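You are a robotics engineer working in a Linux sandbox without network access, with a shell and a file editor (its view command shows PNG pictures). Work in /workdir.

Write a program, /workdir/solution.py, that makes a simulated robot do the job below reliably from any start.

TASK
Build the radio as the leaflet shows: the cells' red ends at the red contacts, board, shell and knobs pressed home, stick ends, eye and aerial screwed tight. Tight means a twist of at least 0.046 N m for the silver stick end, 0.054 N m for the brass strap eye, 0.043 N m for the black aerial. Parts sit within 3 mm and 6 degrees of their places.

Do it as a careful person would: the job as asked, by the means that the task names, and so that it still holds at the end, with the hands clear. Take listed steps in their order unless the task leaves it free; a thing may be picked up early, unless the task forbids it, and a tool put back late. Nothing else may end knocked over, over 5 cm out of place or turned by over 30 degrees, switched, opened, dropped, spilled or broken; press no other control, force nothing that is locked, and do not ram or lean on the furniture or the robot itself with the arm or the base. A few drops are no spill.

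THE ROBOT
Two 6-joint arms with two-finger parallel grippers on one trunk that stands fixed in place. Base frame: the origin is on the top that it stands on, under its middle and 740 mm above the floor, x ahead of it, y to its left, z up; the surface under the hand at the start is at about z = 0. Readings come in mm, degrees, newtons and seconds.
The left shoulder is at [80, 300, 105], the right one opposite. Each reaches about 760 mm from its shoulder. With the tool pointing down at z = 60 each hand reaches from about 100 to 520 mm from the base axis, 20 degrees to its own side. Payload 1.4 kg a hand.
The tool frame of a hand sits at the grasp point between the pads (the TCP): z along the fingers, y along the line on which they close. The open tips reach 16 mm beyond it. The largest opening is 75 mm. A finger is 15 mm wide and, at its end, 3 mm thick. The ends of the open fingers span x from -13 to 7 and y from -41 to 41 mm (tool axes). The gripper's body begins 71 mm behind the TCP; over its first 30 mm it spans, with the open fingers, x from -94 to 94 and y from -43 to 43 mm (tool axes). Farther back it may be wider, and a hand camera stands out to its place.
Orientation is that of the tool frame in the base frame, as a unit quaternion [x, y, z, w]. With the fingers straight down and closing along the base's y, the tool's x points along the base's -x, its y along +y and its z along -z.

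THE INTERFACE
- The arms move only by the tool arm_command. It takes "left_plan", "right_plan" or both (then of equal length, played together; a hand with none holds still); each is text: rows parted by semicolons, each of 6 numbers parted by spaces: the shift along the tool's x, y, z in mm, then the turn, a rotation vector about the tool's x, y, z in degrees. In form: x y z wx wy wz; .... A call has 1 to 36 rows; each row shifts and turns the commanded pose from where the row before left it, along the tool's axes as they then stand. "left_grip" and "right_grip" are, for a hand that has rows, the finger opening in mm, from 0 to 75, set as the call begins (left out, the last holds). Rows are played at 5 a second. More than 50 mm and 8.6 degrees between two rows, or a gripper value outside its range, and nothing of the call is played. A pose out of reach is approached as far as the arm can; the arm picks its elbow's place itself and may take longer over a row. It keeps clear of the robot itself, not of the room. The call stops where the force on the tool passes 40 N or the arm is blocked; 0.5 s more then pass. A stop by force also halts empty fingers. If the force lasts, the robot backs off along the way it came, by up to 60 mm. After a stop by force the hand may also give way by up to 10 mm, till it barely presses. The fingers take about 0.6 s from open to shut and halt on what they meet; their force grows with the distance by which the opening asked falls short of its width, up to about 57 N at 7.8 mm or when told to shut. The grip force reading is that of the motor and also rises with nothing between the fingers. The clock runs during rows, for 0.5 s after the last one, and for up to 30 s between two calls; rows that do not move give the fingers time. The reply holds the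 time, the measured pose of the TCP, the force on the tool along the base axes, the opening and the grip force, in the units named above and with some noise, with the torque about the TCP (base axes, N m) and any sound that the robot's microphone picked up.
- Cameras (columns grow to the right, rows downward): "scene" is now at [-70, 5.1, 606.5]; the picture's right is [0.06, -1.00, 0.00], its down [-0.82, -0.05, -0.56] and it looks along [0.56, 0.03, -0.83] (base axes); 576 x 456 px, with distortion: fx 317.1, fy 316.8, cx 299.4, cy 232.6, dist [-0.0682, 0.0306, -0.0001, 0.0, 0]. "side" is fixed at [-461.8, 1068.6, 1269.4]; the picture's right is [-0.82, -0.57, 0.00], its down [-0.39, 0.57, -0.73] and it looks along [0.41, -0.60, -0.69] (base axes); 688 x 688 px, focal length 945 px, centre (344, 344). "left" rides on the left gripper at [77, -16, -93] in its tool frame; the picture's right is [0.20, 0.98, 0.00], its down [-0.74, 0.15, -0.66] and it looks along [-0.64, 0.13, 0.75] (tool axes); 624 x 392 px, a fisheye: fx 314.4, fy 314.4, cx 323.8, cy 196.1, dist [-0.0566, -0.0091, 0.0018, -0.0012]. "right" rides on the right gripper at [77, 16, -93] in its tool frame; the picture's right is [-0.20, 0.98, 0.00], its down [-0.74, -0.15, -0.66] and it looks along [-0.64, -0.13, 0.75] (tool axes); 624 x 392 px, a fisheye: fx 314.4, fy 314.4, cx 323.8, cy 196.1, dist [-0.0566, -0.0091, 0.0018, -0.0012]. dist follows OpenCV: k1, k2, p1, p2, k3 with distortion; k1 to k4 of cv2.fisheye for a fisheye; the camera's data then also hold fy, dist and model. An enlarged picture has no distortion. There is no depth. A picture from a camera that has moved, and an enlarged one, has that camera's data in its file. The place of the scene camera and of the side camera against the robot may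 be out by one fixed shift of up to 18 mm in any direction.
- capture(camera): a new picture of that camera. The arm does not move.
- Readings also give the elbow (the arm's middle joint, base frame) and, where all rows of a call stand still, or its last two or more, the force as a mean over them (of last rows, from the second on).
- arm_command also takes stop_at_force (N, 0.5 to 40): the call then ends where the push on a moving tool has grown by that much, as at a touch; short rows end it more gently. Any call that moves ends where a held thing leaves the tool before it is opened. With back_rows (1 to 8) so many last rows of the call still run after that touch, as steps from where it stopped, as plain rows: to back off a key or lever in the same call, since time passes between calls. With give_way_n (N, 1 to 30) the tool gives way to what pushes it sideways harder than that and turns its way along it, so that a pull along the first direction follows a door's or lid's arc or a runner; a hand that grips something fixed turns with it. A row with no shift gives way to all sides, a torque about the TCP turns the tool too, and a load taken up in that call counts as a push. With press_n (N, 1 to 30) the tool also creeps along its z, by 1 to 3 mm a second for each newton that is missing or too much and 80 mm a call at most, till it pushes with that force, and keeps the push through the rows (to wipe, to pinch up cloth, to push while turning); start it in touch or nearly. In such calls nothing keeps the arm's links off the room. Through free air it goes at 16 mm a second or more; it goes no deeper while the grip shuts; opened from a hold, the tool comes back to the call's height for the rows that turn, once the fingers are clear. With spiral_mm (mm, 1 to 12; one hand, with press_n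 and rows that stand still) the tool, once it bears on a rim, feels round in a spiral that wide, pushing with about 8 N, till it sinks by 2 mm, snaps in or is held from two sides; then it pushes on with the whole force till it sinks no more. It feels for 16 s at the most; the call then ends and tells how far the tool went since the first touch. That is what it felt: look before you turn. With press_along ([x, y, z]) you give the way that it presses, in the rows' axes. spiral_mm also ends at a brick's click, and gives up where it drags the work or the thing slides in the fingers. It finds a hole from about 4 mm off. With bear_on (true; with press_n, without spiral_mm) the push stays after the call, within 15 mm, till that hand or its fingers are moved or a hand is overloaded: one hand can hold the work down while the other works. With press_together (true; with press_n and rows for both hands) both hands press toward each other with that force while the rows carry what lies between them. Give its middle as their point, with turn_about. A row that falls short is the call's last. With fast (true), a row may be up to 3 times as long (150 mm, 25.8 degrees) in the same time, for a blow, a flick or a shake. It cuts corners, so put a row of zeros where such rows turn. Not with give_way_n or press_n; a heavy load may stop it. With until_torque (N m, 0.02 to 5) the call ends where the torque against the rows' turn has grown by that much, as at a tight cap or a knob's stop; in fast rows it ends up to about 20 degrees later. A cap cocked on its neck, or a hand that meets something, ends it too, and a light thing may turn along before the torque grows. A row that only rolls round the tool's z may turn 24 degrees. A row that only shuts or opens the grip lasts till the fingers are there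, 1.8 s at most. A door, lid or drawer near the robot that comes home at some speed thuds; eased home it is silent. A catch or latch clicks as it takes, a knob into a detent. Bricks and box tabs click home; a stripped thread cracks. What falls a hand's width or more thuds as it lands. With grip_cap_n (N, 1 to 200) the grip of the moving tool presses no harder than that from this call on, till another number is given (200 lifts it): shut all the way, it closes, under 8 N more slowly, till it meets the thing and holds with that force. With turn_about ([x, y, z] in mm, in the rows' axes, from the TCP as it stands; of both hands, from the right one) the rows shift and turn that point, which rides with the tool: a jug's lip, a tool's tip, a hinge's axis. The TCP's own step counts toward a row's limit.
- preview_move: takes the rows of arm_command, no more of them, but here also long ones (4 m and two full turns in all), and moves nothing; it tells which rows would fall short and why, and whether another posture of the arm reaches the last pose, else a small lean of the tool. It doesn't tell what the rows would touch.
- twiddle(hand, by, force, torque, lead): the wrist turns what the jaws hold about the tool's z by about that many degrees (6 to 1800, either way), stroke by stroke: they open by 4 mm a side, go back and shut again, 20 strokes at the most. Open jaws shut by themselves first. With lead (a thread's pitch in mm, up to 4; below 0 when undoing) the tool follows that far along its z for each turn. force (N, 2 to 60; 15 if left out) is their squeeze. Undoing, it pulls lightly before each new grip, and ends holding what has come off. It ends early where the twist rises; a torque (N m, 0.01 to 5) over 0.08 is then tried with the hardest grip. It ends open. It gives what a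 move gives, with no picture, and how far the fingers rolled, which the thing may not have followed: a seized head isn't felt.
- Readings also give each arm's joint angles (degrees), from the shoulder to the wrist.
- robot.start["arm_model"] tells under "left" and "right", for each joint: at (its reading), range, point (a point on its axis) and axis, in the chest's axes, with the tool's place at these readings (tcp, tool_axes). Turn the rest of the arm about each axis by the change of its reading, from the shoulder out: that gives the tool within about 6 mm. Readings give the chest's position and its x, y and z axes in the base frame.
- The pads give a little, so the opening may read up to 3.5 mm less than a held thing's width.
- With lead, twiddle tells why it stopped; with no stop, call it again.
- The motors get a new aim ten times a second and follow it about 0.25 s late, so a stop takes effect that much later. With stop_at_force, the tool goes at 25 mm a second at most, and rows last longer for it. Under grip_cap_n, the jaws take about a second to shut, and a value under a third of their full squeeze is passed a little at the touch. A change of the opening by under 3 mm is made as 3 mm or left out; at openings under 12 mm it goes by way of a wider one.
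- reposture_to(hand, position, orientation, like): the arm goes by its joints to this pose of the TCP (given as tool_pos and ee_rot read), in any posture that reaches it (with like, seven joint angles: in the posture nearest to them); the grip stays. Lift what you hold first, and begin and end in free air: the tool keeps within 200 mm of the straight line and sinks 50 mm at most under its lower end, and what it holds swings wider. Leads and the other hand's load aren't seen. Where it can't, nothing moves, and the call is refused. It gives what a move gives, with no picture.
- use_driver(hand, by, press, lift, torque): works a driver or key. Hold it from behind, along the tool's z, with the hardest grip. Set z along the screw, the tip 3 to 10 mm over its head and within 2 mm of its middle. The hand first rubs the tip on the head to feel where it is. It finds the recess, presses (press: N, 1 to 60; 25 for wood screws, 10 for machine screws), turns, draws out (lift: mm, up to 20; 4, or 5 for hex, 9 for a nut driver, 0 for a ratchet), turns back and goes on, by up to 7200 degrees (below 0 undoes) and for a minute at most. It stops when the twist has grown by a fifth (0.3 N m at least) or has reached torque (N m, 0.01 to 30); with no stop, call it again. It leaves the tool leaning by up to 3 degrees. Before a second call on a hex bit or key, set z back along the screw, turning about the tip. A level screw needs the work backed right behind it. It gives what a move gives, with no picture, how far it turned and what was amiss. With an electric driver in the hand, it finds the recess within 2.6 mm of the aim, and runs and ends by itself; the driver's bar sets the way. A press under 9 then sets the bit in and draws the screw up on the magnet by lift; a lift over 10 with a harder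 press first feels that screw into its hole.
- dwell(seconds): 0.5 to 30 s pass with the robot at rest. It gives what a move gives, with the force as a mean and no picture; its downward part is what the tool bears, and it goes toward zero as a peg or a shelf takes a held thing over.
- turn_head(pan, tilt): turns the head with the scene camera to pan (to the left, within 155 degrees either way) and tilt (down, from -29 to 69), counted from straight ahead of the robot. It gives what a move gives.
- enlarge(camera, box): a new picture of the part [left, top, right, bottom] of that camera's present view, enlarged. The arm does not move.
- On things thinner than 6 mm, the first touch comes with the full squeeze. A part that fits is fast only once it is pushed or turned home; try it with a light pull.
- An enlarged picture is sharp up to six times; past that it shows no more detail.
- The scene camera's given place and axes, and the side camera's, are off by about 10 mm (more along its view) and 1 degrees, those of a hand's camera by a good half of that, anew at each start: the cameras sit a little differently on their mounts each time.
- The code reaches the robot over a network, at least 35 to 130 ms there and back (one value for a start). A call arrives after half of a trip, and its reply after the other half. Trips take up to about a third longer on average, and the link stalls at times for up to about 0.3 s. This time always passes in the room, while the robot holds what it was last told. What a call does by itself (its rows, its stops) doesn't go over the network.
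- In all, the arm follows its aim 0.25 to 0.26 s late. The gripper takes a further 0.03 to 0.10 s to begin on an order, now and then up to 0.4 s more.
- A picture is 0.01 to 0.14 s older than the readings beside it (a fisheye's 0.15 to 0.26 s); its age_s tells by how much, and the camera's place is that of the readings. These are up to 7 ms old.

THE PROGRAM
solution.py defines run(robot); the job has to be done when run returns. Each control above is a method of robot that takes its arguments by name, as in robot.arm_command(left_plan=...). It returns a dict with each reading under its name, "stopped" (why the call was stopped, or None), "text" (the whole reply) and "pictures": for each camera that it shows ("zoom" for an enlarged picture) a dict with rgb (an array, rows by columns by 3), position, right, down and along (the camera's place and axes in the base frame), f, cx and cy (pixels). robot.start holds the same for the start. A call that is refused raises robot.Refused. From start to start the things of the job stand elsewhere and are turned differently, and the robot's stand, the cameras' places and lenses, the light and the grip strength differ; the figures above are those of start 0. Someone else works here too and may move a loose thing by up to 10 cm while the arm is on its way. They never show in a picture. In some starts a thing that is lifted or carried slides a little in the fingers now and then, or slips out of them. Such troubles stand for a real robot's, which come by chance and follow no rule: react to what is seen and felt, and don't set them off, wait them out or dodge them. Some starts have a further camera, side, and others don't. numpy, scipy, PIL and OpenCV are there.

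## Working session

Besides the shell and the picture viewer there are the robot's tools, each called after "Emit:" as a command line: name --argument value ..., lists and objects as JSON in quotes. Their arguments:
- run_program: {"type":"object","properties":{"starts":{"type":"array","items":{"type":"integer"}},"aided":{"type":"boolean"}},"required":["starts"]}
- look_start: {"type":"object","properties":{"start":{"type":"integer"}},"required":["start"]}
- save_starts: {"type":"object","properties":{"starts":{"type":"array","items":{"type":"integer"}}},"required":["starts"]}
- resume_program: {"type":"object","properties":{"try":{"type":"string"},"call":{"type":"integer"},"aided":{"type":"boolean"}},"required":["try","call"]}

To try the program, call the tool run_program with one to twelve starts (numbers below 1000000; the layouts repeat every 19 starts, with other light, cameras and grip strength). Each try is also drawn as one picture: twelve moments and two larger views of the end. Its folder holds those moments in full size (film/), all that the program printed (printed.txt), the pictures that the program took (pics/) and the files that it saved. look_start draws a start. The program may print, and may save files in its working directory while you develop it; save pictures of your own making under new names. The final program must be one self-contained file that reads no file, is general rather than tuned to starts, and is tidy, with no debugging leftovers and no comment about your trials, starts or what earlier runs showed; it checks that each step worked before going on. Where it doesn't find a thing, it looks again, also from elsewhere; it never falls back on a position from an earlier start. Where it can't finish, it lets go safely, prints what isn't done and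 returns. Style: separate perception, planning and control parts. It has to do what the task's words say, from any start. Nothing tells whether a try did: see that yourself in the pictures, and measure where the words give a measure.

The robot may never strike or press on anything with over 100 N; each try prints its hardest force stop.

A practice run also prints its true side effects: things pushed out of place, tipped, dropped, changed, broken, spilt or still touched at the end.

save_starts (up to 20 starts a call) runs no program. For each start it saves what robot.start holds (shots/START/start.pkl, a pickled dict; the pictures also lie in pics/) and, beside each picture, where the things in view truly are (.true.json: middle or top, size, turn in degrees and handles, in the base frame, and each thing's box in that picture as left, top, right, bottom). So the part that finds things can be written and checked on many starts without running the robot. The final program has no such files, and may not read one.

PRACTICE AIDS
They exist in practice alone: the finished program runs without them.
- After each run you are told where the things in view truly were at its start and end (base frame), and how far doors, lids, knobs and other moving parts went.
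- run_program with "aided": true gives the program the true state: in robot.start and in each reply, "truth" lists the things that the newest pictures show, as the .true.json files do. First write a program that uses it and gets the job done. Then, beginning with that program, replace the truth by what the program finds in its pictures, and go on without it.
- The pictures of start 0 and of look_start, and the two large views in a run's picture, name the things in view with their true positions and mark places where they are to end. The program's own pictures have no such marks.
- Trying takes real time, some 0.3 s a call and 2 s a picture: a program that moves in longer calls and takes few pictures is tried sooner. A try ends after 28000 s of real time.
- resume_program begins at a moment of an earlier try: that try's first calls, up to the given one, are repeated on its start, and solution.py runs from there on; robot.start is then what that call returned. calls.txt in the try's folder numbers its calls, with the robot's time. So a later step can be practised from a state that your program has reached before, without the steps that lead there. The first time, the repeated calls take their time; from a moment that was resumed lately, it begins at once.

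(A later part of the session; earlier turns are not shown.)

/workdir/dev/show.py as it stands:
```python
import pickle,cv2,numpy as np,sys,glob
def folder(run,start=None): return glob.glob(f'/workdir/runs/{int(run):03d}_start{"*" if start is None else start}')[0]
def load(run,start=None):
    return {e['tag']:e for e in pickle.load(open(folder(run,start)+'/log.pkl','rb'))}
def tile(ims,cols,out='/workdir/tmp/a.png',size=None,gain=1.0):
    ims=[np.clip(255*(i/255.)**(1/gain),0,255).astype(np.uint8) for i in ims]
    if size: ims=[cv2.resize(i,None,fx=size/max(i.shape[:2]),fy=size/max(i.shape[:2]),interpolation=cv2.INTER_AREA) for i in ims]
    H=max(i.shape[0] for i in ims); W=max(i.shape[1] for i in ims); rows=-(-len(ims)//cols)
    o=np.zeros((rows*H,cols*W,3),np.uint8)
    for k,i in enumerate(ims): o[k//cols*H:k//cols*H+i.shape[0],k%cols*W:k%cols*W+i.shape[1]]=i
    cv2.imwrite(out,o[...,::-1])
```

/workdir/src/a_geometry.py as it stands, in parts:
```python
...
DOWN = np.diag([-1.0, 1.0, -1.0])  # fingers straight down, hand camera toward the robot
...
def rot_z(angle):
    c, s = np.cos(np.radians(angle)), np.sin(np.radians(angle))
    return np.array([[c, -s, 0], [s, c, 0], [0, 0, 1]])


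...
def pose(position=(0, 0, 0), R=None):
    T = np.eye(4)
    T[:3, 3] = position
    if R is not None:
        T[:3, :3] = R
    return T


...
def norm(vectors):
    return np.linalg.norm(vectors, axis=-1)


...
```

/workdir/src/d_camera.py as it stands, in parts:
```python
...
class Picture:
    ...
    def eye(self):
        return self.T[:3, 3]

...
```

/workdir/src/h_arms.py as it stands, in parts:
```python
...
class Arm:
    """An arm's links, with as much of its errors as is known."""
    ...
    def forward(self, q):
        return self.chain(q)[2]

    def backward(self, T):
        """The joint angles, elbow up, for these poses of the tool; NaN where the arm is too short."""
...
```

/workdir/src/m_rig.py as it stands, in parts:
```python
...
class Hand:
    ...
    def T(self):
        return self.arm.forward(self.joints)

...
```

```bash
cd /workdir; cat src/n_skills.py src/o_job.py
```

```text
# ======================================================================
# Control: skills
# ======================================================================

GRIP_FORCE = 45.0
SCREW_GRIP = 20.0
TIGHT = 1.5  # a thread is tightened to so many times the twist that is asked
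SEEN = 0.33  # the least score at which a part counts as seen


@dataclass
class Load:
    """A part in a hand."""
    part: Part
    hand: Hand
    T: np.ndarray  # its pose in the tool's frame
    width: float   # the opening that the fingers read on it
    planned: Grasp

    @property
    def grasp(self):
        """The grasp as it has turned out."""
        T = nearest_twin(self.part.kind.spins, self.T, inverse(self.planned.T))
        return replace(self.planned, T=inverse(T))

    @property
    def has_shifted(self):
        change = step_between(self.planned.T, self.grasp.T)
        return norm(change[:3]) > 3 or norm(change[3:]) > 5


class Builder:
    def __init__(self, robot):
        self.rig = Rig(robot)
        self.bench = None
        self.load = None
        self.barred = []

    # ---- getting about

    def park(self, hand):
        """Folds the arm back, out of the way of the other and of the scene camera."""
        if hand.parked:
            return
        swing = 0 if hand.arm.side == 'right' else -20
        ready, folded = np.array([swing, -5, 95, 62, 90, 0.0]), np.array([swing, -35, 95, 45, 90, 100.0])
        stretches = [between(hand.joints, ready)]
        if self.bench:
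            stretches = self.route(hand, hand.arm.forward(ready), hand.width)
        hand.follow(stretches[:-1] + [np.vstack([stretches[-1], between(ready, folded)])])
        hand.parked = True

    def call_out(self, arm):
        """The hand of this arm, with the other one parked."""
        for other in self.rig.hands:
            if other is not arm:
                self.park(self.rig.hands[other])
        return self.rig.hands[arm]

    def route(self, hand, goal, opening):
        load = None
        if self.load:
            shape = self.load.part.kind.shape
            load = apply(self.load.T, np.vstack([shape.edges[::len(shape.edges) // 80 + 1, :3], shape.corners()[::4]]))
        stretches = plan_route(hand.arm, hand.T, goal, self.bench.heights(), opening, load)
        if stretches is None:
            raise Setback('there is no clear way')
        return stretches

    def travel(self, hand, goal, opening=None):
        hand.follow(self.route(hand, goal, hand.width if opening is None else opening), opening)

    # ---- getting to know the arms

    def find_bench(self):
        rig = self.rig
        guess = pose((290, 115, MAT_TOP), rot_z(-90))
        picture = rig.scene_picture(guess[:3, 3], 330)
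        fit = find_radio(picture, guess, 200, range(-24, 25, 6), 1.5)
        picture = rig.scene_picture(fit.T[:3, 3], 150)
        fit = find_radio(picture, fit.T, 15, (-2, 0, 2), 1.5)
        if fit.support < 0.5:
            raise Setback('the back shell is not in sight')
        self.scene_from_radio = inverse(fit.T) @ rig.scene_camera
        rig.calibration.rough_radio = pose(np.r_[fit.T[:2, 3], MAT_TOP], rot_z(heading(fit.T[:, 0])))
        self.bench = Bench(list(rig.hands), rig.calibration.radio)

    def calibrate(self, arm, views=7):
        hand, calibration, heights = self.call_out(arm), self.rig.calibration, self.bench.heights()
        postures = calibration_postures(arm, calibration, heights)
        slopes = calibration.slopes(arm, postures)
        hand.follow([between(hand.joints, np.array([10, -5, 95, 62, 90, 0.0]))])
        self.sight_fingers(hand)
        good = 0
        for _ in range(3 * views):
            worth = calibration.doubt(slopes) - np.abs(postures - hand.joints).max(axis=1) / 150
            k = worth.argmax()
            stretches = plan_route(arm, hand.T, arm.forward(postures[k]), heights, 75)
            postures, slopes = np.delete(postures, k, 0), np.delete(slopes, k, 0)
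            if stretches is None:
                continue
            hand.follow(stretches)
            picture = hand.picture(calibration.radio[:3, 3], 135 if good else 170)
            fit = find_radio(picture, calibration.radio, 45 if good < 3 else 15, (-5, -2.5, 0, 2.5, 5), 3 if good < 3 else 1)
            if fit.support > 0.55:
                calibration.add_view(arm, picture.read, picture.T, fit)
                good += 1
            if good == views:
                self.bench.radio = calibration.radio
                return
        raise Setback(f'the {arm.side} hand cannot make out the back shell')

    def sight_fingers(self, hand):
        calibration, pictures, openings = self.rig.calibration, [], []
        for opening in (24, 75):
            hand.grip(opening)
            hand.play([np.zeros(6)])
            picture = hand.picture(apply(hand.T, (-5, 0, -10)), 30 + opening / 2)
            picture.T = calibration.stated_mounts[hand.arm]
            pictures.append(picture)
            openings.append(round(2 * hand.width) / 2)
        for fit in find_fingers(pictures, openings):
            if fit.support > 0.5:
                calibration.add_view(hand.arm, None, pictures[0].T, fit)

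    # ---- taking a part

    def look_at(self, hand, part, reach=12.0):
        kind, centre = part.kind, apply(part.T, part.kind.middle)
        picture = hand.picture(centre, kind.radius + reach + 8)
        hiders = self.bench.hiders(picture, centre, kind.radius, without=part)
        ground = self.bench.heights(without=part)
        sighting = fit_resting(picture, kind, part.T, ground, hiders)
        if sighting.score < 0.65 or not part.sure:
            sighting = best_of(kind, [sighting, locate(picture, kind, centre, reach, ground, hiders)])
        if sighting.score < SEEN:
            part.T = None
            raise Setback(f'the {kind.name} is not where it was')
        part.T, part.sure = sighting.T, True

    def line_up(self, part, seat):
        """Brings a hand over the part, looking and planning until both agree. Returns the leg to make."""
        near = None
        for _ in range(8):
            leg = plan_leg(part, self.bench.seat_pose(part.kind, seat), self.bench, self.barred, near)
            if leg is None:
                raise Setback(f'no hand can get the {part.kind.name} to its seat')
            hand, hover = self.call_out(leg.arm), stepped(leg.take, np.r_[0, 0, -HOVER, 0, 0, 0])
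            miss = step_between(hand.T, hover)
            if near and norm(miss[:3]) < 7 and norm(miss[3:]) < 9:
                return leg
            self.travel(hand, hover, min(75, leg.grasp.width + 24))
            self.look_at(hand, part)
            near = leg.arm, leg.take
        raise Setback(f'the hand does not come to rest over the {part.kind.name}')

    def take(self, part, leg):
        hand, width = self.rig.hands[leg.arm], leg.grasp.width
        back = -leg.take[:3, 2]
        hand.ease_to(shifted(leg.take, 24 * back), width + 2 * TAKE_GAP)
        hand.ease_to(shifted(leg.take, 4 * back))
        hand.ease_to(leg.take)
        hand.settle_at(leg.take, (1.3, 1.0), back)
        planned, actual = inverse(leg.take) @ part.T, inverse(hand.T) @ part.T
        hand.grip(0, grip_cap_n=GRIP_FORCE)
        if not width - 4.5 < hand.width < width + 1.5:
            hand.grip(width + 2 * TAKE_GAP)
            self.back_off(hand)
            raise Setback(f'the fingers did not close on the {part.kind.name}')
        self.load = Load(part, hand, shifted(planned, (actual - planned)[:3, 3] * (1, 0, 1)), hand.width, leg.grasp)
        part.T = None
        self.look_at_load(tolerances=(5, 5, 0.4))
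        hand.go_straight(shifted(hand.T, LIFT * Z))

    def look_at_load(self, radius=0.0, tolerances=(0.4, 0.4, 2)):
        """Measures how the part lies in the fingers. Returns the picture."""
        load, kind = self.load, self.load.part.kind
        if load.hand.width < load.width - 3:
            self.load = None
            raise Setback(f'the {kind.name} has slipped out')
        picture = load.hand.picture(apply(load.hand.T @ load.T, kind.middle), max(kind.radius + 8, radius))
        sighting = fit_held(picture, kind, picture.tool @ load.T, tolerances)
        if sighting.score > SEEN:
            load.T = inverse(picture.tool) @ sighting.T
        return picture

    def tool_for(self, T, like):
        """The tool's pose that brings the load to pose T, turned as near as can be like the other pose."""
        return nearest_twin(self.load.part.kind.spins, T, like @ self.load.T) @ inverse(self.load.T)

    def let_go(self):
        load, self.load = self.load, None
        load.part.T = load.hand.T @ load.T
        load.hand.grip(load.planned.width + 2 * RELEASE_GAP)

    def back_off(self, hand):
        """Draws the open hand back from a part, as far as the arm reaches."""
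        postures = hand.line_to(stepped(hand.T, np.r_[0, 0, -HOVER, 0, 0, 0]))[0]
        hand.follow([postures[:max(2, np.argmin(np.r_[joint_margin(postures) > 1, False]))]], pace=15)

    # ---- putting it down

    def set_down(self, seat, put=None):
        """Sets the load on the table, with the tool at this pose if the load is still held as planned."""
        load = self.load
        hand, part = load.hand, load.part
        if put is None or load.has_shifted:
            put = plan_put(part.kind, hand.T @ load.T, hand.arm, load.grasp, self.bench.seat_pose(part.kind, seat),
                           self.bench, self.barred)
        self.travel(hand, shifted(put, LIFT * Z))
        self.look_at_load()
        points = underside(part.kind.shape, put @ load.T)
        drop = (points[:, 2] - self.bench.heights().floor(points)).min()
        hand.ease_to(shifted(put, (4 - drop) * Z))
        hand.ease_to(shifted(put, -drop * Z))
        self.let_go()
        part.T = come_to_rest(part.kind, part.T, self.bench.heights(without=part))
        self.back_off(hand)

    # ---- building it in

    def sight_radio(self, picture, point, without=None):
        """The radio's pose as this picture shows it around a point."""
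        bench, hiders = self.bench, list(picture.hiders)
        if self.load:
            hiders.append((self.load.part.kind.shape, picture.tool @ self.load.T, -0.3))
        if without:
            hiders.append((without.kind.shape, without.T, -0.3))
        shape = Shape(1.5).add(BACK)
        for part in bench.placed(without):
            if part.seat is not None:
                shape.add(part.kind.shape, inverse(bench.radio) @ part.T)
        anchor = pose(apply(inverse(bench.radio), point))
        T = bench.radio @ anchor
        fit = fit_shape([picture], Shape(1.2).add(shape, inverse(anchor)), T, belief(T, (1.5, 1.5, 0.7), 0.25, 0.4),
                        [hiders], (3, 1.5, 0.8))
        return fit.T @ inverse(anchor) if fit.support > 0.4 and fit.length > 60 else bench.radio

    def sight_home(self, seat, like):
        """Looks at the load and the radio. Returns the tool's pose at which the load would be home."""
        kind = self.load.part.kind
        radio = self.sight_radio(self.look_at_load(55), self.bench.seat_pose(kind, seat)[:3, 3])
        return self.tool_for(radio @ kind.seats[seat], like)

    def aim(self, seat, home, nudge):
        """Brings the load, by sight, to just over its guides. Returns the tool's pose at which it would be home."""
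        load = self.load
        hand, kind = load.hand, load.part.kind
        home = self.sight_home(seat, home)
        if load.has_shifted and Access([hand.arm], kind, [home @ load.T], self.bench.heights(), 'seat',
                                       grasps=[load.grasp]).costs.min() == np.inf:
            raise Setback(f'the {kind.name} has shifted too far in the fingers')
        hand.ease_to(shifted(home, nudge + (kind.entry + 5) * Z))
        for _ in range(5):
            hand.approach(shifted(home, nudge + (kind.entry + 2.5) * Z), Z, free=True)
            home = self.sight_home(seat, home)
            miss = step_between(shifted(home, nudge) @ load.T, hand.T @ load.T)
            if norm(((home @ load.T)[:3, :3] @ miss[:3])[:2]) < 0.5 and norm(miss[3:]) < 0.9:
                break
        return home

    def enter(self, home):
        """Lowers the load into its guides as far as it slides by itself, feeling for them if it is caught."""
        hand, kind = self.load.hand, self.load.part.kind
        met = hand.feel_to(shifted(hand.T, (home[2, 3] - hand.T[2, 3] + kind.stop - 2) * Z), 6)
        if hand.T[2, 3] - home[2, 3] > (kind.entry + kind.stop) / 2:
            met = hand.press(9, 0.4, spiral_mm=6)
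        if met:
            hand.ease_off()

    def insert(self, seat, put):
        """Carries the load to its seat and gets it into its guides."""
        load = self.load
        hand, kind = load.hand, load.part.kind
        home, nudge = self.tool_for(self.bench.seat_pose(kind, seat), put), np.zeros(3)
        self.travel(hand, shifted(home, (kind.entry + LIFT) * Z))
        self.rig.heard = ''
        for _ in range(3):
            home = self.aim(seat, home, nudge)
            self.enter(home)
            home = self.sight_home(seat, home)
            wanted, actual = home @ load.T, hand.T @ load.T
            gap = (apply(actual, kind.middle) - apply(wanted, kind.middle))[2]
            raised = np.cross(Z, turn_vector(actual[:3, :3] @ wanted[:3, :3].T))  # toward its higher side
            if 'snap' in self.rig.heard or gap < (kind.entry + kind.stop) / 2 and norm(raised) < 4:
                return
            nudge -= 0.8 * unit(raised) * (norm(raised) > 2)
            hand.go_straight(shifted(hand.T, (kind.entry + 8 - gap + kind.radius * np.radians(norm(raised))) * Z))
        raise Setback(f'the {kind.name} does not go into its guides')

    def press_home(self, hand):
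        """Pushes ever harder until a snap is heard."""
        for force in (10, 16, 23, 30, 30):
            if 'snap' not in self.rig.heard:
                hand.press(force, 1.2)
        hand.ease_off()

    def push_down(self, hand, part):
        """Presses a part home with the shut fingertips."""
        top = apply(part.T, part.kind.crown) + TIP * Z
        R = turn_onto(hand.T[:3, 2], -Z) @ hand.T[:3, :3]
        self.travel(hand, pose(top + (part.kind.entry + 10) * Z, R), 0)
        hand.feel_to(pose(top - Z, R), 6)
        self.press_home(hand)

    def start_thread(self):
        """Gives the load its first turn on the thread, under a light push. Returns the angle."""
        hand, kind = self.load.hand, self.load.part.kind
        axis = (hand.T @ self.load.T)[:3, 3]
        postures, here = circling(hand.arm, hand.T, axis, self.bench.heights(), self.load.planned.width)
        if len(postures) - here < 50 and here > 4:
            hand.twist(postures[here::-1], 2 * TIGHT * kind.torque)
            here = 0
        angle, _ = hand.twist(postures[here:], TIGHT * kind.torque, **hand.pushing(4))
        hand.ease_off()
        return angle

    def tighten(self, hand, part, axis, angle):
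        """Screws a part on, stroke by stroke, until its twist has twice in a row risen over what is asked."""
        kind, opening = part.kind, part.kind.holds[0].width + 2 * TAKE_GAP
        stroke = screwing_stroke(hand.arm, kind, pose(np.r_[axis[:2], part.T[2, 3]]), self.bench.heights(without=part))
        if len(stroke) < 10:
            raise Setback(f'there is no room to turn the {kind.name}')
        grip, stops = SCREW_GRIP, 0
        while angle < 3 * THREAD_TURN:
            here = np.abs(stroke[:, 5] - hand.joints[5]).argmin()
            hand.play(hand.rows([stroke[here::-1]], 42), opening)
            hand.grip(0, grip_cap_n=grip)
            turned, tight = hand.twist(stroke, TIGHT * kind.torque)
            hand.grip(opening)
            angle += max(turned, 20)
            stops = stops + 1 if tight and (not stops or turned < 25) else int(tight)
            if stops == 2:
                return
            if angle > 1.3 * THREAD_TURN:
                grip = min(GRIP_FORCE, grip + 8)
        raise Setback(f'the {kind.name} does not get tight')

    def fasten(self, seat):
        """Makes the inserted load fast as its kind asks, lets go of it and checks it."""
        hand, part, kind = self.load.hand, self.load.part, self.load.part.kind
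        if kind.fastening == 'press' and not kind.spare:
            self.press_home(hand)
        angle = self.start_thread() if kind.fastening == 'screw' else 0
        self.let_go()
        axis = part.T[:3, 3]
        part.T, part.seat = self.bench.seat_pose(kind, seat), seat
        if kind.fastening == 'screw':
            self.tighten(hand, part, axis, angle)
        self.back_off(hand)
        if kind.fastening == 'press' and 'snap' not in self.rig.heard:
            self.push_down(hand, part)
            self.back_off(hand)
        self.check(hand, part)

    def check(self, hand, part):
        kind = part.kind
        picture = hand.picture(apply(part.T, kind.middle), max(kind.radius + 8, 50))
        hiders = self.bench.hiders(picture, apply(part.T, kind.middle), kind.radius, without=part)
        T = self.sight_radio(picture, part.T[:3, 3], part) @ inverse(self.bench.radio) @ part.T
        fit = fit_shape([picture], kind.shape, T, belief(T, (0.3, 0.3, 4), 1.5, 1), [hiders], (5, 2.5, 1))
        return step_between(T, fit.T), fit.support


# ======================================================================
# The job
# ======================================================================

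def build_in(builder, kind, seat):
    part = [p for p in builder.bench.parts if p.kind is kind and p.seat is None][0]
    for _ in range(5):
        leg = builder.line_up(part, seat)
        builder.take(part, leg)
        if leg.last:
            builder.insert(seat, leg.put)
            return builder.fasten(seat)
        builder.set_down(seat, leg.put)


def run(robot):
    builder = Builder(robot)
    for hand in builder.rig.hands.values():
        builder.park(hand)
    builder.find_bench()
    for arm in builder.rig.hands:
        builder.calibrate(arm)
    builder.survey()
    for kind in LEAFLET_ORDER:
        for seat in range(len(kind.seats)):
            build_in(builder, kind, seat)
```

```bash
cd /workdir; cat dev/build.py dev/aid.py dev/harness.py dev/hooks.py dev/x1.py dev/x4.py dev/x5.py dev/truth.py
```

```text
import sys,glob
s=''.join(open(f).read() for f in sorted(glob.glob('/workdir/src/*.py')))
if sys.argv[1]!='final':
    args=sys.argv[2:]
    for a in [a for a in args if a.endswith('.pkl')]:
        s+='\nSAVED = '+repr(open(a,'rb').read())+'\nSTART = '+repr(open(a.split('state/')[0]+'start.pkl','rb').read())+'\n'
    hooks=''.join(open(f'/workdir/dev/{f}.py').read()+'\n' for f in ['truth']+[a for a in args if not a.endswith('.pkl')]+['hooks'])
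    s+='\nHOOKS = '+repr(hooks)+'\n'+open('/workdir/dev/harness.py').read()
open('/workdir/solution.py','w').write(s); compile(s,'solution.py','exec'); print(s.count('\n'),'lines')
def _survey(b):
    for h in b.rig.hands.values(): b.park(h)
    b.rig.call('capture',camera='scene'); tr=STATE['truth']
    if 'to_true' not in STATE:
        t=bench_from_truth(tr); note('true radio',t.radio[:3,3],'est',b.bench.radio[:3,3]); STATE['to_true']=t.radio@inverse(b.bench.radio)
    for t in tr:
        K=[k for k in LEAFLET_ORDER if k.name in t['name']][0]; T=inverse(STATE['to_true'])@truth_pose(K,t); ps=[p for p in b.bench.parts if p.kind is K]
        if any(p.T is not None and norm(apply(p.T,K.middle)-apply(T,K.middle))<12 for p in ps): continue
        for p in ps:
            if p.T is None: p.T=T; p.sure=False; break
Builder.survey=_survey


# ---------------- development harness ----------------
import pickle, time, os, traceback
np.set_printoptions(precision=2, suppress=True, linewidth=200)
TRACE = open('trace.txt', 'w'); STATE = dict(n=0, pics=0, t0=time.time(), depth=0, builder=None, truth=None, t=0)
def note(*a):
    print(f'[{STATE["n"]:4d} {STATE["t"]:6.1f}]' + ' ' * STATE['depth'], *a, file=TRACE, flush=True)
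SKIP = ('stops so far', 'stopped in row', 't:', 'left_', 'right_', 'chest', 'head pan', 'left joints allow', 'right joints allow')
def slim(d): return {**d, 'pictures': {k: {**v, 'rgb': np.zeros(v['rgb'].shape[:2] + (0,), np.uint8)} for k, v in d['pictures'].items()}}
class Spy:
    def __init__(s, r): s.r = r; s.start = pickle.loads(START) if 'START' in G else r.start; pickle.dump(slim(s.start), open('start.pkl', 'wb')); s.Refused = r.Refused; STATE['truth'] = r.start.get('truth')
    def __getattr__(s, name):
        def f(**k):
            STATE['n'] += 1
            try: r = getattr(s.r, name)(**k)
            except s.r.Refused as e: note('REFUSED', name, e); raise
            STATE['t'] = r.get('t', STATE['t'])
            if r.get('truth'): STATE['truth'] = r['truth']
            if name in ('enlarge', 'capture'): STATE['data'] = r['pictures']; return r
            h = k.get('hand') or ('left' if 'left_plan' in k else 'right')
            extra = ' | '.join(l for l in r['text'].split('\n') if not l.startswith(SKIP))
            opts = {a: (round(v, 2) if isinstance(v, float) else v) for a, v in k.items() if not a.endswith('plan') and a != 'press_along'}
            if name == 'preview_move' or h + '_tool_pos' not in r: note(' .', name, extra); return r
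            b = STATE['builder']; p = pose(r[h + '_tool_pos'], Rotation.from_quat(r[h + '_ee_rot']).as_matrix())
            T = p
            if b: hd = list(b.rig.hands.values())[h == 'right']; q = hd.ideal.backward(p); T = hd.arm.forward(q + hd.arm.sag(q))
            note(' .', h[0], name[:7], k.get(h + '_plan', ';').count(';') + 1, opts or '', T[:3, 3], 'F', r[h + '_force'], *(['M', r[h + '_torque'], 'roll', r[h + '_joint angles'][-1]] if 'until_torque' in k or STATE.get('M') else []), 'w', r[h + '_width'], r[h + '_gripper_force'], r['stopped'] or '', extra)
            return r
        return f
def shot(pic, items, text, hiders=()):
    STATE['pics'] += 1; im = np.clip(255 * (pic.rgb / 255.) ** (1 / 1.3), 0, 255).astype(np.uint8)
    for k, (sh, T) in enumerate(items):
        for p in Outline(pic, sh, T, hiders, limit=2000).pixels:
            cv2.circle(im, tuple(np.round(p * 16).astype(int)), 9, [(255, 0, 255), (0, 255, 255), (255, 255, 0)][k % 3], -1, cv2.LINE_AA, 4)
    for c, w in (((0, 0, 0), 4), ((255, 255, 0), 1)): cv2.putText(im, f'{STATE["n"]} {text}', (3, 20), 0, .7, c, w)
    os.makedirs('look', exist_ok=True); cv2.imwrite(f'look/{STATE["n"]:04d}_{STATE["pics"]:03d}.jpg', im[..., ::-1])
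def keep(tag, pic, **more):
    os.makedirs('keep', exist_ok=True)
    d = dict(tag=tag, jpg=cv2.imencode('.jpg', pic.rgb, [1, 97])[1], f=pic.f, centre=pic.centre, T=pic.T, tool=getattr(pic, 'tool', None), read=getattr(pic, 'read', None), truth=STATE['truth'], n=STATE['n'], **more)
    b = STATE['builder']
    if b and b.bench: d.update(radio=b.bench.radio, parts=[(p.kind.name, p.T, p.seat) for p in b.bench.parts], widths=[h.width for h in b.rig.hands.values()])
    pickle.dump(d, open(f'keep/{STATE["n"]:04d}_{tag}.pkl', 'wb'))
def after(owner, name):
    def deco(g):
        f = owner[name] if isinstance(owner, dict) else getattr(owner, name)
        def w(*a, **k):
            r = f(*a, **k); g(r, *a, **k); return r
        owner.__setitem__(name, w) if isinstance(owner, dict) else setattr(owner, name, w)
    return deco
def traced(cls, name):
    f = getattr(cls, name)
    def w(s, *a, **k):
        note(name, *[x.kind.name if isinstance(x, Part) else x.name if isinstance(x, Kind) else x for x in a if isinstance(x, (Part, Kind, int))]); STATE['depth'] += 1
        try: return f(s, *a, **k)
        except Setback as e: note('SETBACK', name, e); raise
        finally: STATE['depth'] -= 1
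    setattr(cls, name, w)
def off_truth(kind, T):
    c = apply(STATE.get('to_true', np.eye(4)) @ T, kind.middle); d = [c - t['centre'] for t in STATE['truth'] or [] if kind.name in t['name']]
    return min(d, key=norm).round(1) if d else None
G = globals()
exec(HOOKS)
_run = run
def run(robot):
    _init = Builder.__init__
    def init(s, r): _init(s, r); STATE['builder'] = s
    Builder.__init__ = init
    try: (G.get('dev_run') or _run)(Spy(robot))
    except Exception: note(traceback.format_exc()); print(traceback.format_exc()[-700:])
    print('real', round(time.time() - STATE['t0']), 'cpu', round(time.process_time()))
for _n in ('park','find_bench','calibrate','line_up','take','set_down','insert','aim','enter','survey','press_home','start_thread','tighten','push_down','fasten','recover'):
    if hasattr(Builder,_n): traced(Builder,_n)
@after(G,'find_radio')
def _(r,pic,guess,*a): note('radio fit',round(r.support,2),step_between(guess,r.T)); shot(pic,[(BACK,r.T)],f'radio {r.support:.2f}',pic.hiders); keep('radio',pic,fit=(r.T,r.support,r.information))
@after(G,'find_fingers')
def _(r,pics,ws):
    for f,p,w in zip(r,pics,ws): note('fingers',w,round(f.support,2),step_between(np.eye(4),f.T)); shot(p,[(finger_shape(w),f.T)],f'fingers {f.support:.2f}'); keep(f'fingers{int(w)}',p,fit=(f.T,f.support,f.information),w=w)
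@after(Builder,'calibrate')
def _(r,b,arm,*a):
    c=b.rig.calibration; note('cal',c.values[c._places(arm)].ravel(),'radio',c.radio[:3,3],round(heading(c.radio[:,0]),2))
    note('resid',np.array([step_between(c._expected(a,rd),seen) for a,rd,seen,_ in c.views if a is arm and rd is not None]).std(0))
    pickle.dump(dict(mounts=[c.stated_mounts[a] for a in c.arms],rough=c.rough_radio,values=c.values,views=[(c.arms.index(v[0]),)+v[1:4] for v in c.views],scene=b.scene_from_radio),open('cal.pkl','wb'))
_pic=Hand.picture
def _p(s,*a):
    STATE['pic']=_pic(s,*a); return STATE['pic']
Hand.picture=_p
_look=Builder.look_at
def _l(b,hand,part,*a):
    T0=part.T
    try: return _look(b,hand,part,*a)
    finally:
        pic=STATE['pic']; K=part.kind; keep('look',pic,kind=K.name,T0=T0,T1=part.T)
        if part.T is None: shot(pic,[(K.shape,T0)],'LOST',pic.hiders)
        else:
            f=fit_shape([pic],K.shape,part.T,belief(part.T,.01,.01),[pic.hiders],(1,)); s=judge(pic,K,f,pic.hiders).score
            note('saw',K.name,round(s,2),apply(part.T,K.middle).round(1),'up',part.T[2,:3],'vs truth',off_truth(K,part.T)); shot(pic,[(K.shape,part.T)],f'look {s:.2f}',pic.hiders)
Builder.look_at=_l
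@after(G,'fit_held')
def _(r,pic,K,T,tol):
    tool,hiders=pic.tool,pic.hiders; note('held',K.name,round(r.score,2),'moved',tool[:3,:3].T@(apply(r.T,K.middle)-apply(T,K.middle)),step_between(T,r.T)[3:],'vs truth',off_truth(K,r.T)); shot(pic,[(K.shape,r.T)],f'held {r.score:.2f}',hiders); keep('held',pic,kind=K.name,T0=T,T1=r.T)
@after(Builder,'sight_radio')
def _(r,b,pic,point,*a):
    note('radio seen off by',apply(r@inverse(b.bench.radio),point)-point,step_between(b.bench.radio,r)[3:]); STATE['radio']=r
@after(Builder,'check')
def _(r,b,hand,part):
    note('check',part.kind.name,r,'seat vs truth',off_truth(part.kind,part.T)); pic=STATE['pic']; T=STATE['radio']@inverse(b.bench.radio)@part.T
    shot(pic,[(part.kind.shape,T)],'check',pic.hiders); keep('check',pic,kind=part.kind.name,T1=T)
@after(G,'plan_leg')
def _(r,part,*a):
    note('leg',r and f'{r.arm.side} slant {r.grasp.slant} last {r.last} cost {r.cost:.1f} take {r.take[:3,3].round()} put {r.put[:3,3].round()} q {r.arm.backward(r.take).round()}')

def store(b):
    os.makedirs('state',exist_ok=True); c=b.rig.calibration
    d=dict(mounts=list(c.stated_mounts.values()),rough=c.rough_radio,values=c.values,cov=c.covariance,views=[(c.arms.index(v[0]),)+v[1:] for v in c.views],scene=b.scene_from_radio,radio=b.bench.radio,
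           parts=[(p.T,p.seat,p.sure) for p in b.bench.parts],parked=[h.parked for h in b.rig.hands.values()],to_true=STATE.get('to_true'),n=STATE['n'],readings={k:v for k,v in b.rig.readings.items() if k not in('pictures','truth')},
           leaflet=b.bench.leaflet[1],lenses=[h.lens.__dict__ for h in b.rig.hands.values()]+[b.rig.scene_lens.__dict__],cam=b.rig.scene_camera)
    pickle.dump(d,open(f'state/{STATE["n"]:04d}.pkl','wb'))
def restore(b):
    d=pickle.loads(SAVED); c=b.rig.calibration; c.stated_mounts=dict(zip(c.arms,d['mounts'])); c.rough_radio=d['rough']; c._adopt(d['values']); c.covariance=d['cov']; c.views=[(c.arms[v[0]],)+v[1:] for v in d['views']]
    b.scene_from_radio=d['scene']; b.bench=Bench(c.arms,d['radio']); b.rig.readings=d['readings']; STATE['n']=d['n']; b.rig.scene_camera=d['cam']
    if d['to_true'] is not None: STATE['to_true']=d['to_true']
    for p,v in zip(b.bench.parts,d['parts']): p.T,p.seat,p.sure=v
    for h,v in zip(b.rig.hands.values(),d['parked']): h.parked=v

@after(Hand,'twist')
def _(r,*a,**k): note('twist',r)
def dev_run(robot):
    b=Builder(robot)
    if G.get('SAVED'): restore(b)
    else:
        for hand in b.rig.hands.values(): b.park(hand)
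        b.find_bench()
        for arm in b.rig.hands: b.calibrate(arm)
        b.survey()
    for kind in LEAFLET_ORDER:
        for seat in range(len(kind.seats)):
            for attempt in range(3):
                if any(p.kind is kind and p.seat==seat for p in b.bench.parts): break
                store(b)
                try: build_in(b,kind,seat)
                except Setback as e:
                    print(STATE['n'],kind.name,e)
                    if b.load: return
                    b.survey()
_aim=Builder.aim
def _a(b,seat,home,nudge):
    k=b.load.part.kind; first=STATE.get('aimed') is not b.load; STATE['aimed']=b.load
    off=np.array([1.5,1.3,0]) if first and (k is KNOB and seat==1 or k is STICK_END) else 0
    return _aim(b,seat,home,nudge+off)
Builder.aim=_a
_t=Builder.tighten
def _tt(b,hand,part,axis,angle):
    _t(b,hand,part,axis,angle)
    if abs(b.bench.radio[1,3]-140)>25: return
    kind=part.kind; opening=kind.holds[0].width+10
    stroke=screwing_stroke(hand.arm,kind,pose(np.r_[axis[:2],part.T[2,3]]),b.bench.heights(without=part))
    for grip in (8,14,20,30,45,200):
        here=np.abs(stroke[:,5]-hand.joints[5]).argmin(); hand.play(hand.rows([stroke[here::-1]],42),opening); hand.grip(0,grip_cap_n=grip)
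        for tq in (.05,.08,.12,.18,.27,.4,.6,1.):
            here=np.abs(stroke[:,5]-hand.joints[5]).argmin(); turned,stop=hand.twist(stroke[here:here+21],tq); note('TEST',kind.name,grip,tq,round(turned,1),stop,b.rig.heard)
            if not stop or 'crack' in b.rig.heard: break
        hand.grip(opening)
        if 'crack' in b.rig.heard: break
Builder.tighten=_tt
def dev_run(robot):
    b=Builder(robot)
    for hand in b.rig.hands.values(): b.park(hand)
    b.find_bench()
    for arm in b.rig.hands: b.calibrate(arm)
    b.survey()
    for kind,seat in [(EYE,0),(KNOB,0),(KNOB,1),(RED_GIMBAL,0),(STICK_END,0),(MODULE,0),(AERIAL,0)]:
        for attempt in range(2):
            if any(p.kind is kind and p.seat==seat for p in b.bench.parts): break
            store(b)
            try: build_in(b,kind,seat)
            except Setback as e:
                print(STATE['n'],kind.name,e)
                if b.load:
                    b.load.hand.go_straight(shifted(b.load.hand.T,20*Z)); b.set_down(seat)
                b.survey()
def dev_run(robot):
    rig=Rig(robot); h=list(rig.hands.values())[0]; A=h.ideal; log=[]
    def q(): return A.backward(h.read_pose)
    cmd=[None]
    def jog(dqs,tag,**k):
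        c=q(); rows=[]
        for dq in dqs: rows.append(step_between(A.forward(c),A.forward(c+dq))); c=c+dq
        r=h.play(rows,**k); cmd[0]=cmd[0]+np.sum(dqs,axis=0); log.append((tag,cmd[0].copy(),q(),r['t'],r['left_force'],r['left_torque'],r['left_joint angles']))
    T=pose((330,200,110),rot_z(-45)@DOWN); h.go_straight(T); h.play([np.zeros(6)]*3); cmd[0]=q()
    E=np.eye(6); O=np.zeros(6)
    for j in range(5):
        st=.04 if j==0 else .08
        for way,n in ((1,16),(-1,26),(1,10)):
            for i in range(n): jog([way*st*E[j]],f'step{j}')
    for j in (1,3,4,0):
        for size in (.6,.3,-.9,-.3,-.15,.9,.15,.15):
            jog([size*E[j]*(.5 if j==0 else 1)],f'jump{j}'); jog([O],f'wait{j}')
    D=np.array([.5,1,1,1,1,1]); rng=np.random.default_rng(1)
    for per in (1,2):
        for rep in range(6):
            jog([rng.uniform(-1.5,1.5,6)]+[O],'kick')
            amps=np.linspace(1.6 if per==1 else 1.0,.15,12); path=[O]+[D*a*(-1)**i for i,a in enumerate(amps)]+[O]
            jog([(b-a)/per for a,b in zip(path,path[1:]) for _ in range(per)],f'dither{per}')
    for n in (1,4,12):
        for rep in range(6):
            jog([-1.2*D,O],'back'); jog([1.2*D/n]*n+[O],f'ramp{n}')
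    pickle.dump(log,open('log.pkl','wb'))
def layout_truth(s):
    import json,glob
    T={}
    for f in sorted(glob.glob(f'/workdir/shots/{s}/pics/*.true.json')):
        d=json.load(open(f)); d=d if isinstance(d,list) else d.get('things',d)
        for t in d: T[(t['name'],tuple(t['centre']))]=t
    return list(T.values())
def truth_pose(K,t):
    yaw,tilt=t['yaw'],t['tilt']
    if K is CELL: R=rot_z(yaw)@rot_y(90)
    else: R=rot_z(yaw)@rot_y(tilt if tilt>30 else 0)
    T=pose(np.array(t['centre'])-R@K.middle,R); low=apply(T,K.corners)[:,2].min()
    return shifted(T,-min(low,0)*Z)
def bench_from_truth(tr):
    a=[t for t in tr if 'aerial' in t['name']][0]['centre']; b=Bench([Arm(s,np.array(Calibration.USUAL_ERRORS)) for s in ('left','right')],pose([a[0]-140,a[1]+150,8.],rot_z(-90)))
    for t in tr:
        K=[k for k in LEAFLET_ORDER if k.name in t['name']][0]; p=[p for p in b.parts if p.kind is K and p.T is None][0]; p.T=truth_pose(K,t)
    return b
```

View /workdir/tmp/a.png

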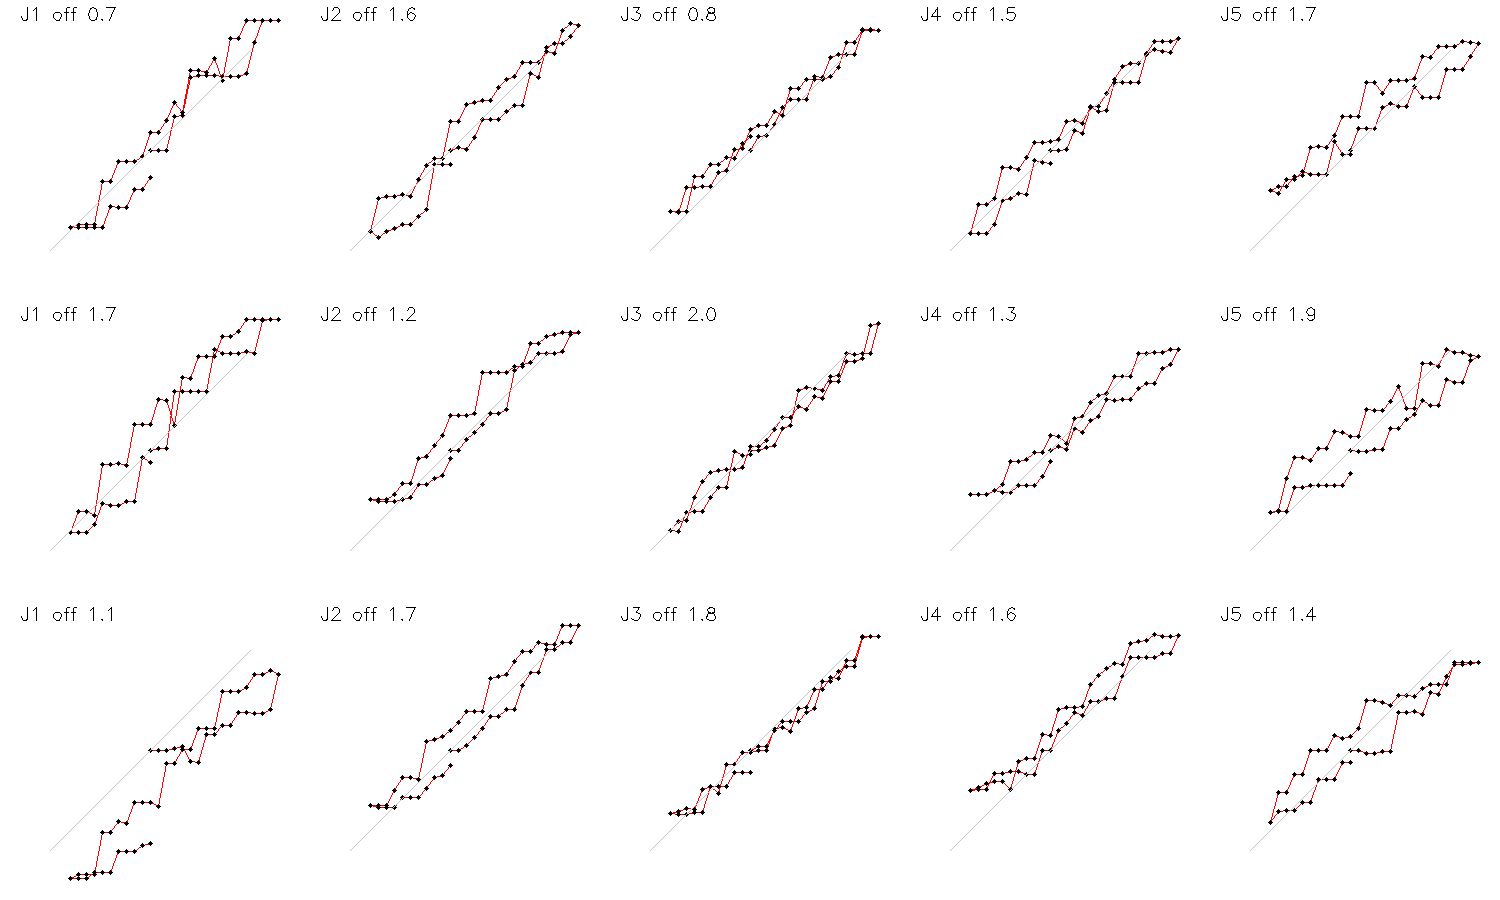

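```bash
cd /workdir; cat tmp/w3.py; sed -n 1,12p runs/020_start21/trace.txt | cut -c1-220; cat dev/fake.py
```

```text
exec(open('/workdir/dev/lib.py').read())
import re
A=Arm('left'); T=pose((330,200,110),rot_z(-45)@DOWN); q=A.backward(T); print(q)
J=np.array([(A.forward(q+.01*e)[:3,3]-T[:3,3])/.01 for e in np.eye(6)]); print(J)
W,H=1500,900; im=np.full((H,W,3),255,np.uint8)
for r,s in enumerate((21,23,39)):
    P=np.array([[float(x) for x in re.findall(r'\[(.*?)\]',l)[1].split()] for l in open(f'runs/020_start{s}/trace.txt') if '. l arm_com' in l]); P0=P[1:]
    i=0
    for j in range(5):
        st=.04 if j==0 else .08; c=np.cumsum([0]+[st]*16+[-st]*26+[st]*10); seg=P0[i:i+53]-P0[i]; i+=52
        a=seg@J[j]/(J[j]@J[j]); off=norm(seg-a[:,None]*J[j])
        k=100*(2 if j==0 else 1); pts=np.c_[150+300*j+k*c,150+300*r-k*a].astype(np.int32); cv2.polylines(im,[pts],False,(0,0,255),1)
        for p in pts: cv2.circle(im,tuple(p),2,(0,0,0),-1)
        cv2.line(im,(50+300*j,250+300*r),(250+300*j,50+300*r),(200,200,200)); cv2.putText(im,f'J{j+1} off {off.max():.1f}',(20+300*j,20+300*r),0,.6,(0,0,0))
    for j in (1,3,4,0):
        seg=np.diff(P0[i:i+17],axis=0); i+=16; a=seg@J[j]/(J[j]@J[j]); print(s,j+1,np.c_[np.array((.6,.3,-.9,-.3,-.15,.9,.15,.15))*(.5 if j==0 else 1),a[::2],a[1::2]].round(2).tolist())
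cv2.imwrite('tmp/a.png',im)
[   1    2.8]  . l arm_com 11  [332.3 199.6 110.1] F [2.2, -0.9, 0.5] w 75.0 0.0  
[   2    4.0]  . l arm_com 3  [332.3 199.6 110.1] F [1.8, -0.4, 0.2] w 75.0 0.0  
[   3    4.8]  . l arm_com 1  [332.3 199.6 110.1] F [0.8, -0.6, 0.7] w 75.0 0.1  
[   4    5.5]  . l arm_com 1  [332.3 199.6 110. ] F [0.7, 0.2, 1.0] w 75.0 0.1  
[   5    6.3]  . l arm_com 1  [331.5 199.  109.6] F [-0.1, 0.4, -0.1] w 75.0 0.1  
[   6    7.0]  . l arm_com 1  [331.7 198.9 109.8] F [0.4, -0.4, -0.8] w 75.0 0.1  
[   7    7.8]  . l arm_com 1  [331.4 198.  109.8] F [-0.5, 0.2, -0.6] w 75.0 0.1  
[   8    8.6]  . l arm_com 1  [331.5 197.9 109.9] F [-0.6, -0.2, -0.6] w 75.0 0.1  
[   9    9.3]  . l arm_com 1  [331.5 197.9 109.9] F [-0.9, 1.3, -0.3] w 75.0 0.0  
[  10   10.1]  . l arm_com 1  [331.5 197.9 110.2] F [-0.9, 0.3, -1.2] w 75.0 0.0  
[  11   10.8]  . l arm_com 1  [331.6 197.9 110.2] F [-0.5, 0.5, -0.6] w 75.0 0.1  
[  12   11.6]  . l arm_com 1  [331.6 197.9 110.2] F [-0.2, -0.2, -0.9] w 75.0 0.0  
"""kinematic stand-in, to catch plain errors: python dev/fake.py LAYOUT"""
exec(open("/workdir/dev/lib.py").read())
exec(open('/workdir/dev/truth.py').read())
import pickle,time
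L=int(sys.argv[1]); start=pickle.load(open(f'/workdir/shots/{L}/start.pkl','rb'))
class Fake:
    class Refused(Exception): pass
    def __init__(s):
        s.start=start; s.r={k:v for k,v in start.items() if k!='pictures'}; s.n=0; s.t=0; s.turn=0
    def reply(s,**k): s.n+=1; return {**s.r,'stopped':None,'text':'','pictures':{},**k}
    def arm_command(s,**k):
        stop=None; text=''
        for side in ('left','right'):
            if side+'_plan' not in k: continue
            T=pose(s.r[side+'_tool_pos'],Rotation.from_quat(s.r[side+'_ee_rot']).as_matrix()); rows=[np.array(r.split(),float) for r in k[side+'_plan'].split(';')]
            assert len(rows)<=36; s.t+=.2*len(rows)+.6
            for r in rows:
                assert norm(r[:3])<=50 and norm(r[3:])<=8.6,r
                T=stepped(T,r)
                if joint_margin(Arm(side).backward(T))<0: print('out of reach',side); text='out of reach'; break
                if 'until_torque' in k:
                    s.turn+=r[5]
                    if s.turn>1080: stop='torque'; break
            s.r[side+'_tool_pos']=T[:3,3]; s.r[side+'_ee_rot']=Rotation.from_matrix(T[:3,:3]).as_quat()
            if side+'_grip' in k: s.r[side+'_width']=max(k[side+'_grip'],WIDTH[0] if 'grip_cap_n' in k else 0)
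        if k.get('press_n',0)>=16: text='heard: snap'
        return s.reply(stopped=stop,text=text)
    def enlarge(s,camera,box):
        assert box[2]-box[0]>4 and box[3]-box[1]>4,box
        d=dict(start['pictures'][camera])
        if camera!='scene':
            h=[h for h in b.rig.hands.values() if h.arm.side==camera][0]; T=h.read_pose@b.rig.calibration.stated_mounts[h.arm]
            d.update(position=T[:3,3],right=T[:3,0],down=T[:3,1],along=T[:3,2])
        s.n+=1; return dict(text='',stopped=None,pictures={'zoom':d})
    def preview_move(s,**k): return dict(text='',stopped=None)
WIDTH=[0]
fit_resting=lambda p,k,T,*a: Sighting(T,.9);  locate=lambda *a: Sighting(np.eye(4),0.); fit_held=lambda p,k,T,*a: Sighting(T,.9)
fit_shape=lambda p,s,T,*a,**k: Fit(T,.9,100,np.eye(6))
judge=lambda p,k,f,*a: Sighting(f.T,.9); locate=lambda p,k,near,*a: Sighting(pose(near),0.)
R=Fake(); b=Builder(R); b.bench=bench_from_truth(layout_truth(L)); b.bench.arms=list(b.rig.hands); b.rig.calibration.rough_radio=b.bench.radio
_take=Builder.take
def take(s,part,leg): WIDTH[0]=leg.grasp.width; R.turn=0; print('   leg',leg.arm.side,leg.grasp.slant,leg.last,round(leg.cost,1)); return _take(s,part,leg)
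Builder.take=take
for kind in LEAFLET_ORDER:
    for seat in range(len(kind.seats)):
        t=time.time(); print(kind.name,R.n,round(R.t))
        try: build_in(b,kind,seat)
        except Setback as e:
            print('SETBACK',e); p=[p for p in b.bench.parts if p.kind is kind and p.seat is None][0]; p.T,p.seat=b.bench.seat_pose(kind,seat),seat; b.load=None
print(R.n,R.t)
```

```bash
cd /workdir; export PYTHONPATH=$PYTHONPATH:/workdir/dev OMP_NUM_THREADS=1 OPENBLAS_NUM_THREADS=1; cat > tmp/w4.py <<'E'
exec(open('/workdir/dev/lib.py').read())
import re
A=Arm('left'); T=pose((330,200,110),rot_z(-45)@DOWN); q=A.backward(T)
J=np.array([(A.forward(q+.01*e)[:3,3]-T[:3,3])/.01 for e in np.eye(6)]); print(J.round(2))
for r,s in enumerate((21,23,39)):
    P=np.array([[float(x) for x in re.findall(r'\[(.*?)\]',l)[1].split()] for l in open(f'runs/020_start{s}/trace.txt') if '. l arm_com' in l]); P0=P[1:]
    i=0
    for j in range(5):
        seg=np.diff(P0[i:i+53],axis=0); i+=52
        a=seg@J[j]/(J[j]@J[j]); off=norm((seg-a[:,None]*J[j])[:,:2]); print(s,'step',j+1,np.percentile(off,[50,75,90,100]).round(2))
    for j in (1,3,4,0):
        seg=np.diff(P0[i:i+17],axis=0); i+=16; a=seg@J[j]/(J[j]@J[j]); off=norm((seg-a[:,None]*J[j])[:,:2]); print(s,'jump',j+1,off[::2].round(1),off[1::2].round(1), a[::2].round(2))
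E
python tmp/w4.py
```

```text
[[-1.75 -4.71  0.  ]
 [ 0.08 -0.03 -4.67]
 [-4.05  1.76 -3.68]
 [-3.85  1.67  0.72]
 [ 1.16  2.66  0.28]
 [-0.54 -0.54  0.  ]]
21 step 1 [0.01 0.1  0.22 0.54]
21 step 2 [0.21 0.43 0.64 1.24]
21 step 3 [0.12 0.36 0.49 0.64]
21 step 4 [0.09 0.24 0.49 0.88]
21 step 5 [0.05 0.23 0.34 0.53]
21 jump 2 [0.3 0.6 0.5 0.2 0.4 0.4 0.1 0.7] [0.8 0.  0.1 0.1 0.  0.  0.  0. ] [ 0.43  0.13 -0.64 -0.19 -0.19  0.52  0.04  0.23]
21 jump 4 [0.4 0.3 0.4 0.2 0.1 0.3 0.  0.2] [0.  0.  0.  0.1 0.1 0.  0.  0.1] [ 0.5   0.28 -0.64 -0.31 -0.19  0.68  0.    0.24]
21 jump 5 [0.2 0.1 0.1 0.  0.2 0.1 0.  0.5] [0.  0.  0.1 0.1 0.1 0.1 0.  0. ] [ 0.44  0.2  -0.46 -0.19 -0.21  0.5   0.    0.14]
21 jump 1 [0.1 0.3 0.1 0.3 0.1 0.4 0.  0. ] [0.1 0.  0.  0.1 0.  0.  0.  0.1] [ 0.03  0.19 -0.2  -0.19 -0.26  0.43  0.    0.02]
23 step 1 [0.02 0.1  0.27 0.94]
23 step 2 [0.15 0.43 0.61 1.26]
23 step 3 [0.11 0.29 0.4  0.88]
23 step 4 [0.08 0.22 0.48 0.76]
23 step 5 [0.04 0.15 0.41 1.07]
23 jump 2 [0.9 0.4 0.5 0.8 0.9 0.7 0.  0.7] [0.2 0.  0.1 0.1 0.1 0.3 0.  0.1] [ 0.41  0.06 -0.45 -0.3  -0.27  0.81  0.    0.24]
23 jump 4 [0.5 0.3 0.9 0.2 0.9 0.3 0.4 0.5] [0.2 0.1 0.  0.  0.  0.  0.1 0. ] [ 0.32  0.2  -0.56 -0.26 -0.11  0.37  0.25  0.06]
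23 jump 5 [0.4 0.2 0.2 0.1 0.  0.2 0.  0. ] [0.1 0.1 0.1 0.  0.1 0.1 0.  0.1] [ 0.32  0.07 -0.28 -0.24 -0.15  0.47  0.11  0.08]
23 jump 1 [0.  0.  0.1 0.  0.  0.2 0.1 0.1] [0.  0.  0.  0.1 0.  0.  0.  0. ] [ 0.21  0.19 -0.3  -0.13 -0.11  0.42 -0.01 -0.01]
39 step 1 [0.02 0.09 0.21 0.3 ]
39 step 2 [0.32 0.52 0.69 1.01]
39 step 3 [0.1  0.29 0.49 0.71]
39 step 4 [0.07 0.23 0.36 0.67]
39 step 5 [0.04 0.09 0.19 0.91]
39 jump 2 [0.7 0.1 0.3 0.1 0.3 0.6 0.2 0.3] [0.  0.1 0.1 0.1 0.  0.4 0.1 0. ] [ 0.36  0.45 -0.62 -0.21 -0.21  0.66  0.08  0.06]
39 jump 4 [0.2 0.3 0.1 0.5 0.4 0.2 0.1 0.1] [0.  0.  0.  0.  0.1 0.  0.  0. ] [ 0.21  0.44 -0.51 -0.26 -0.18  0.57  0.1   0.09]
39 jump 5 [0.1 0.7 0.4 0.2 0.1 0.7 0.  0. ] [0.  0.  0.1 0.1 0.  0.1 0.  0.1] [ 0.36  0.39 -0.64 -0.26 -0.2   0.67  0.    0.  ]
39 jump 1 [0.  0.2 0.2 0.2 0.1 0.4 0.  0.2] [0.  0.3 0.  0.  0.  0.  0.  0. ] [ 0.11  0.16 -0.39 -0.2  -0.01  0.32  0.    0.05]
```

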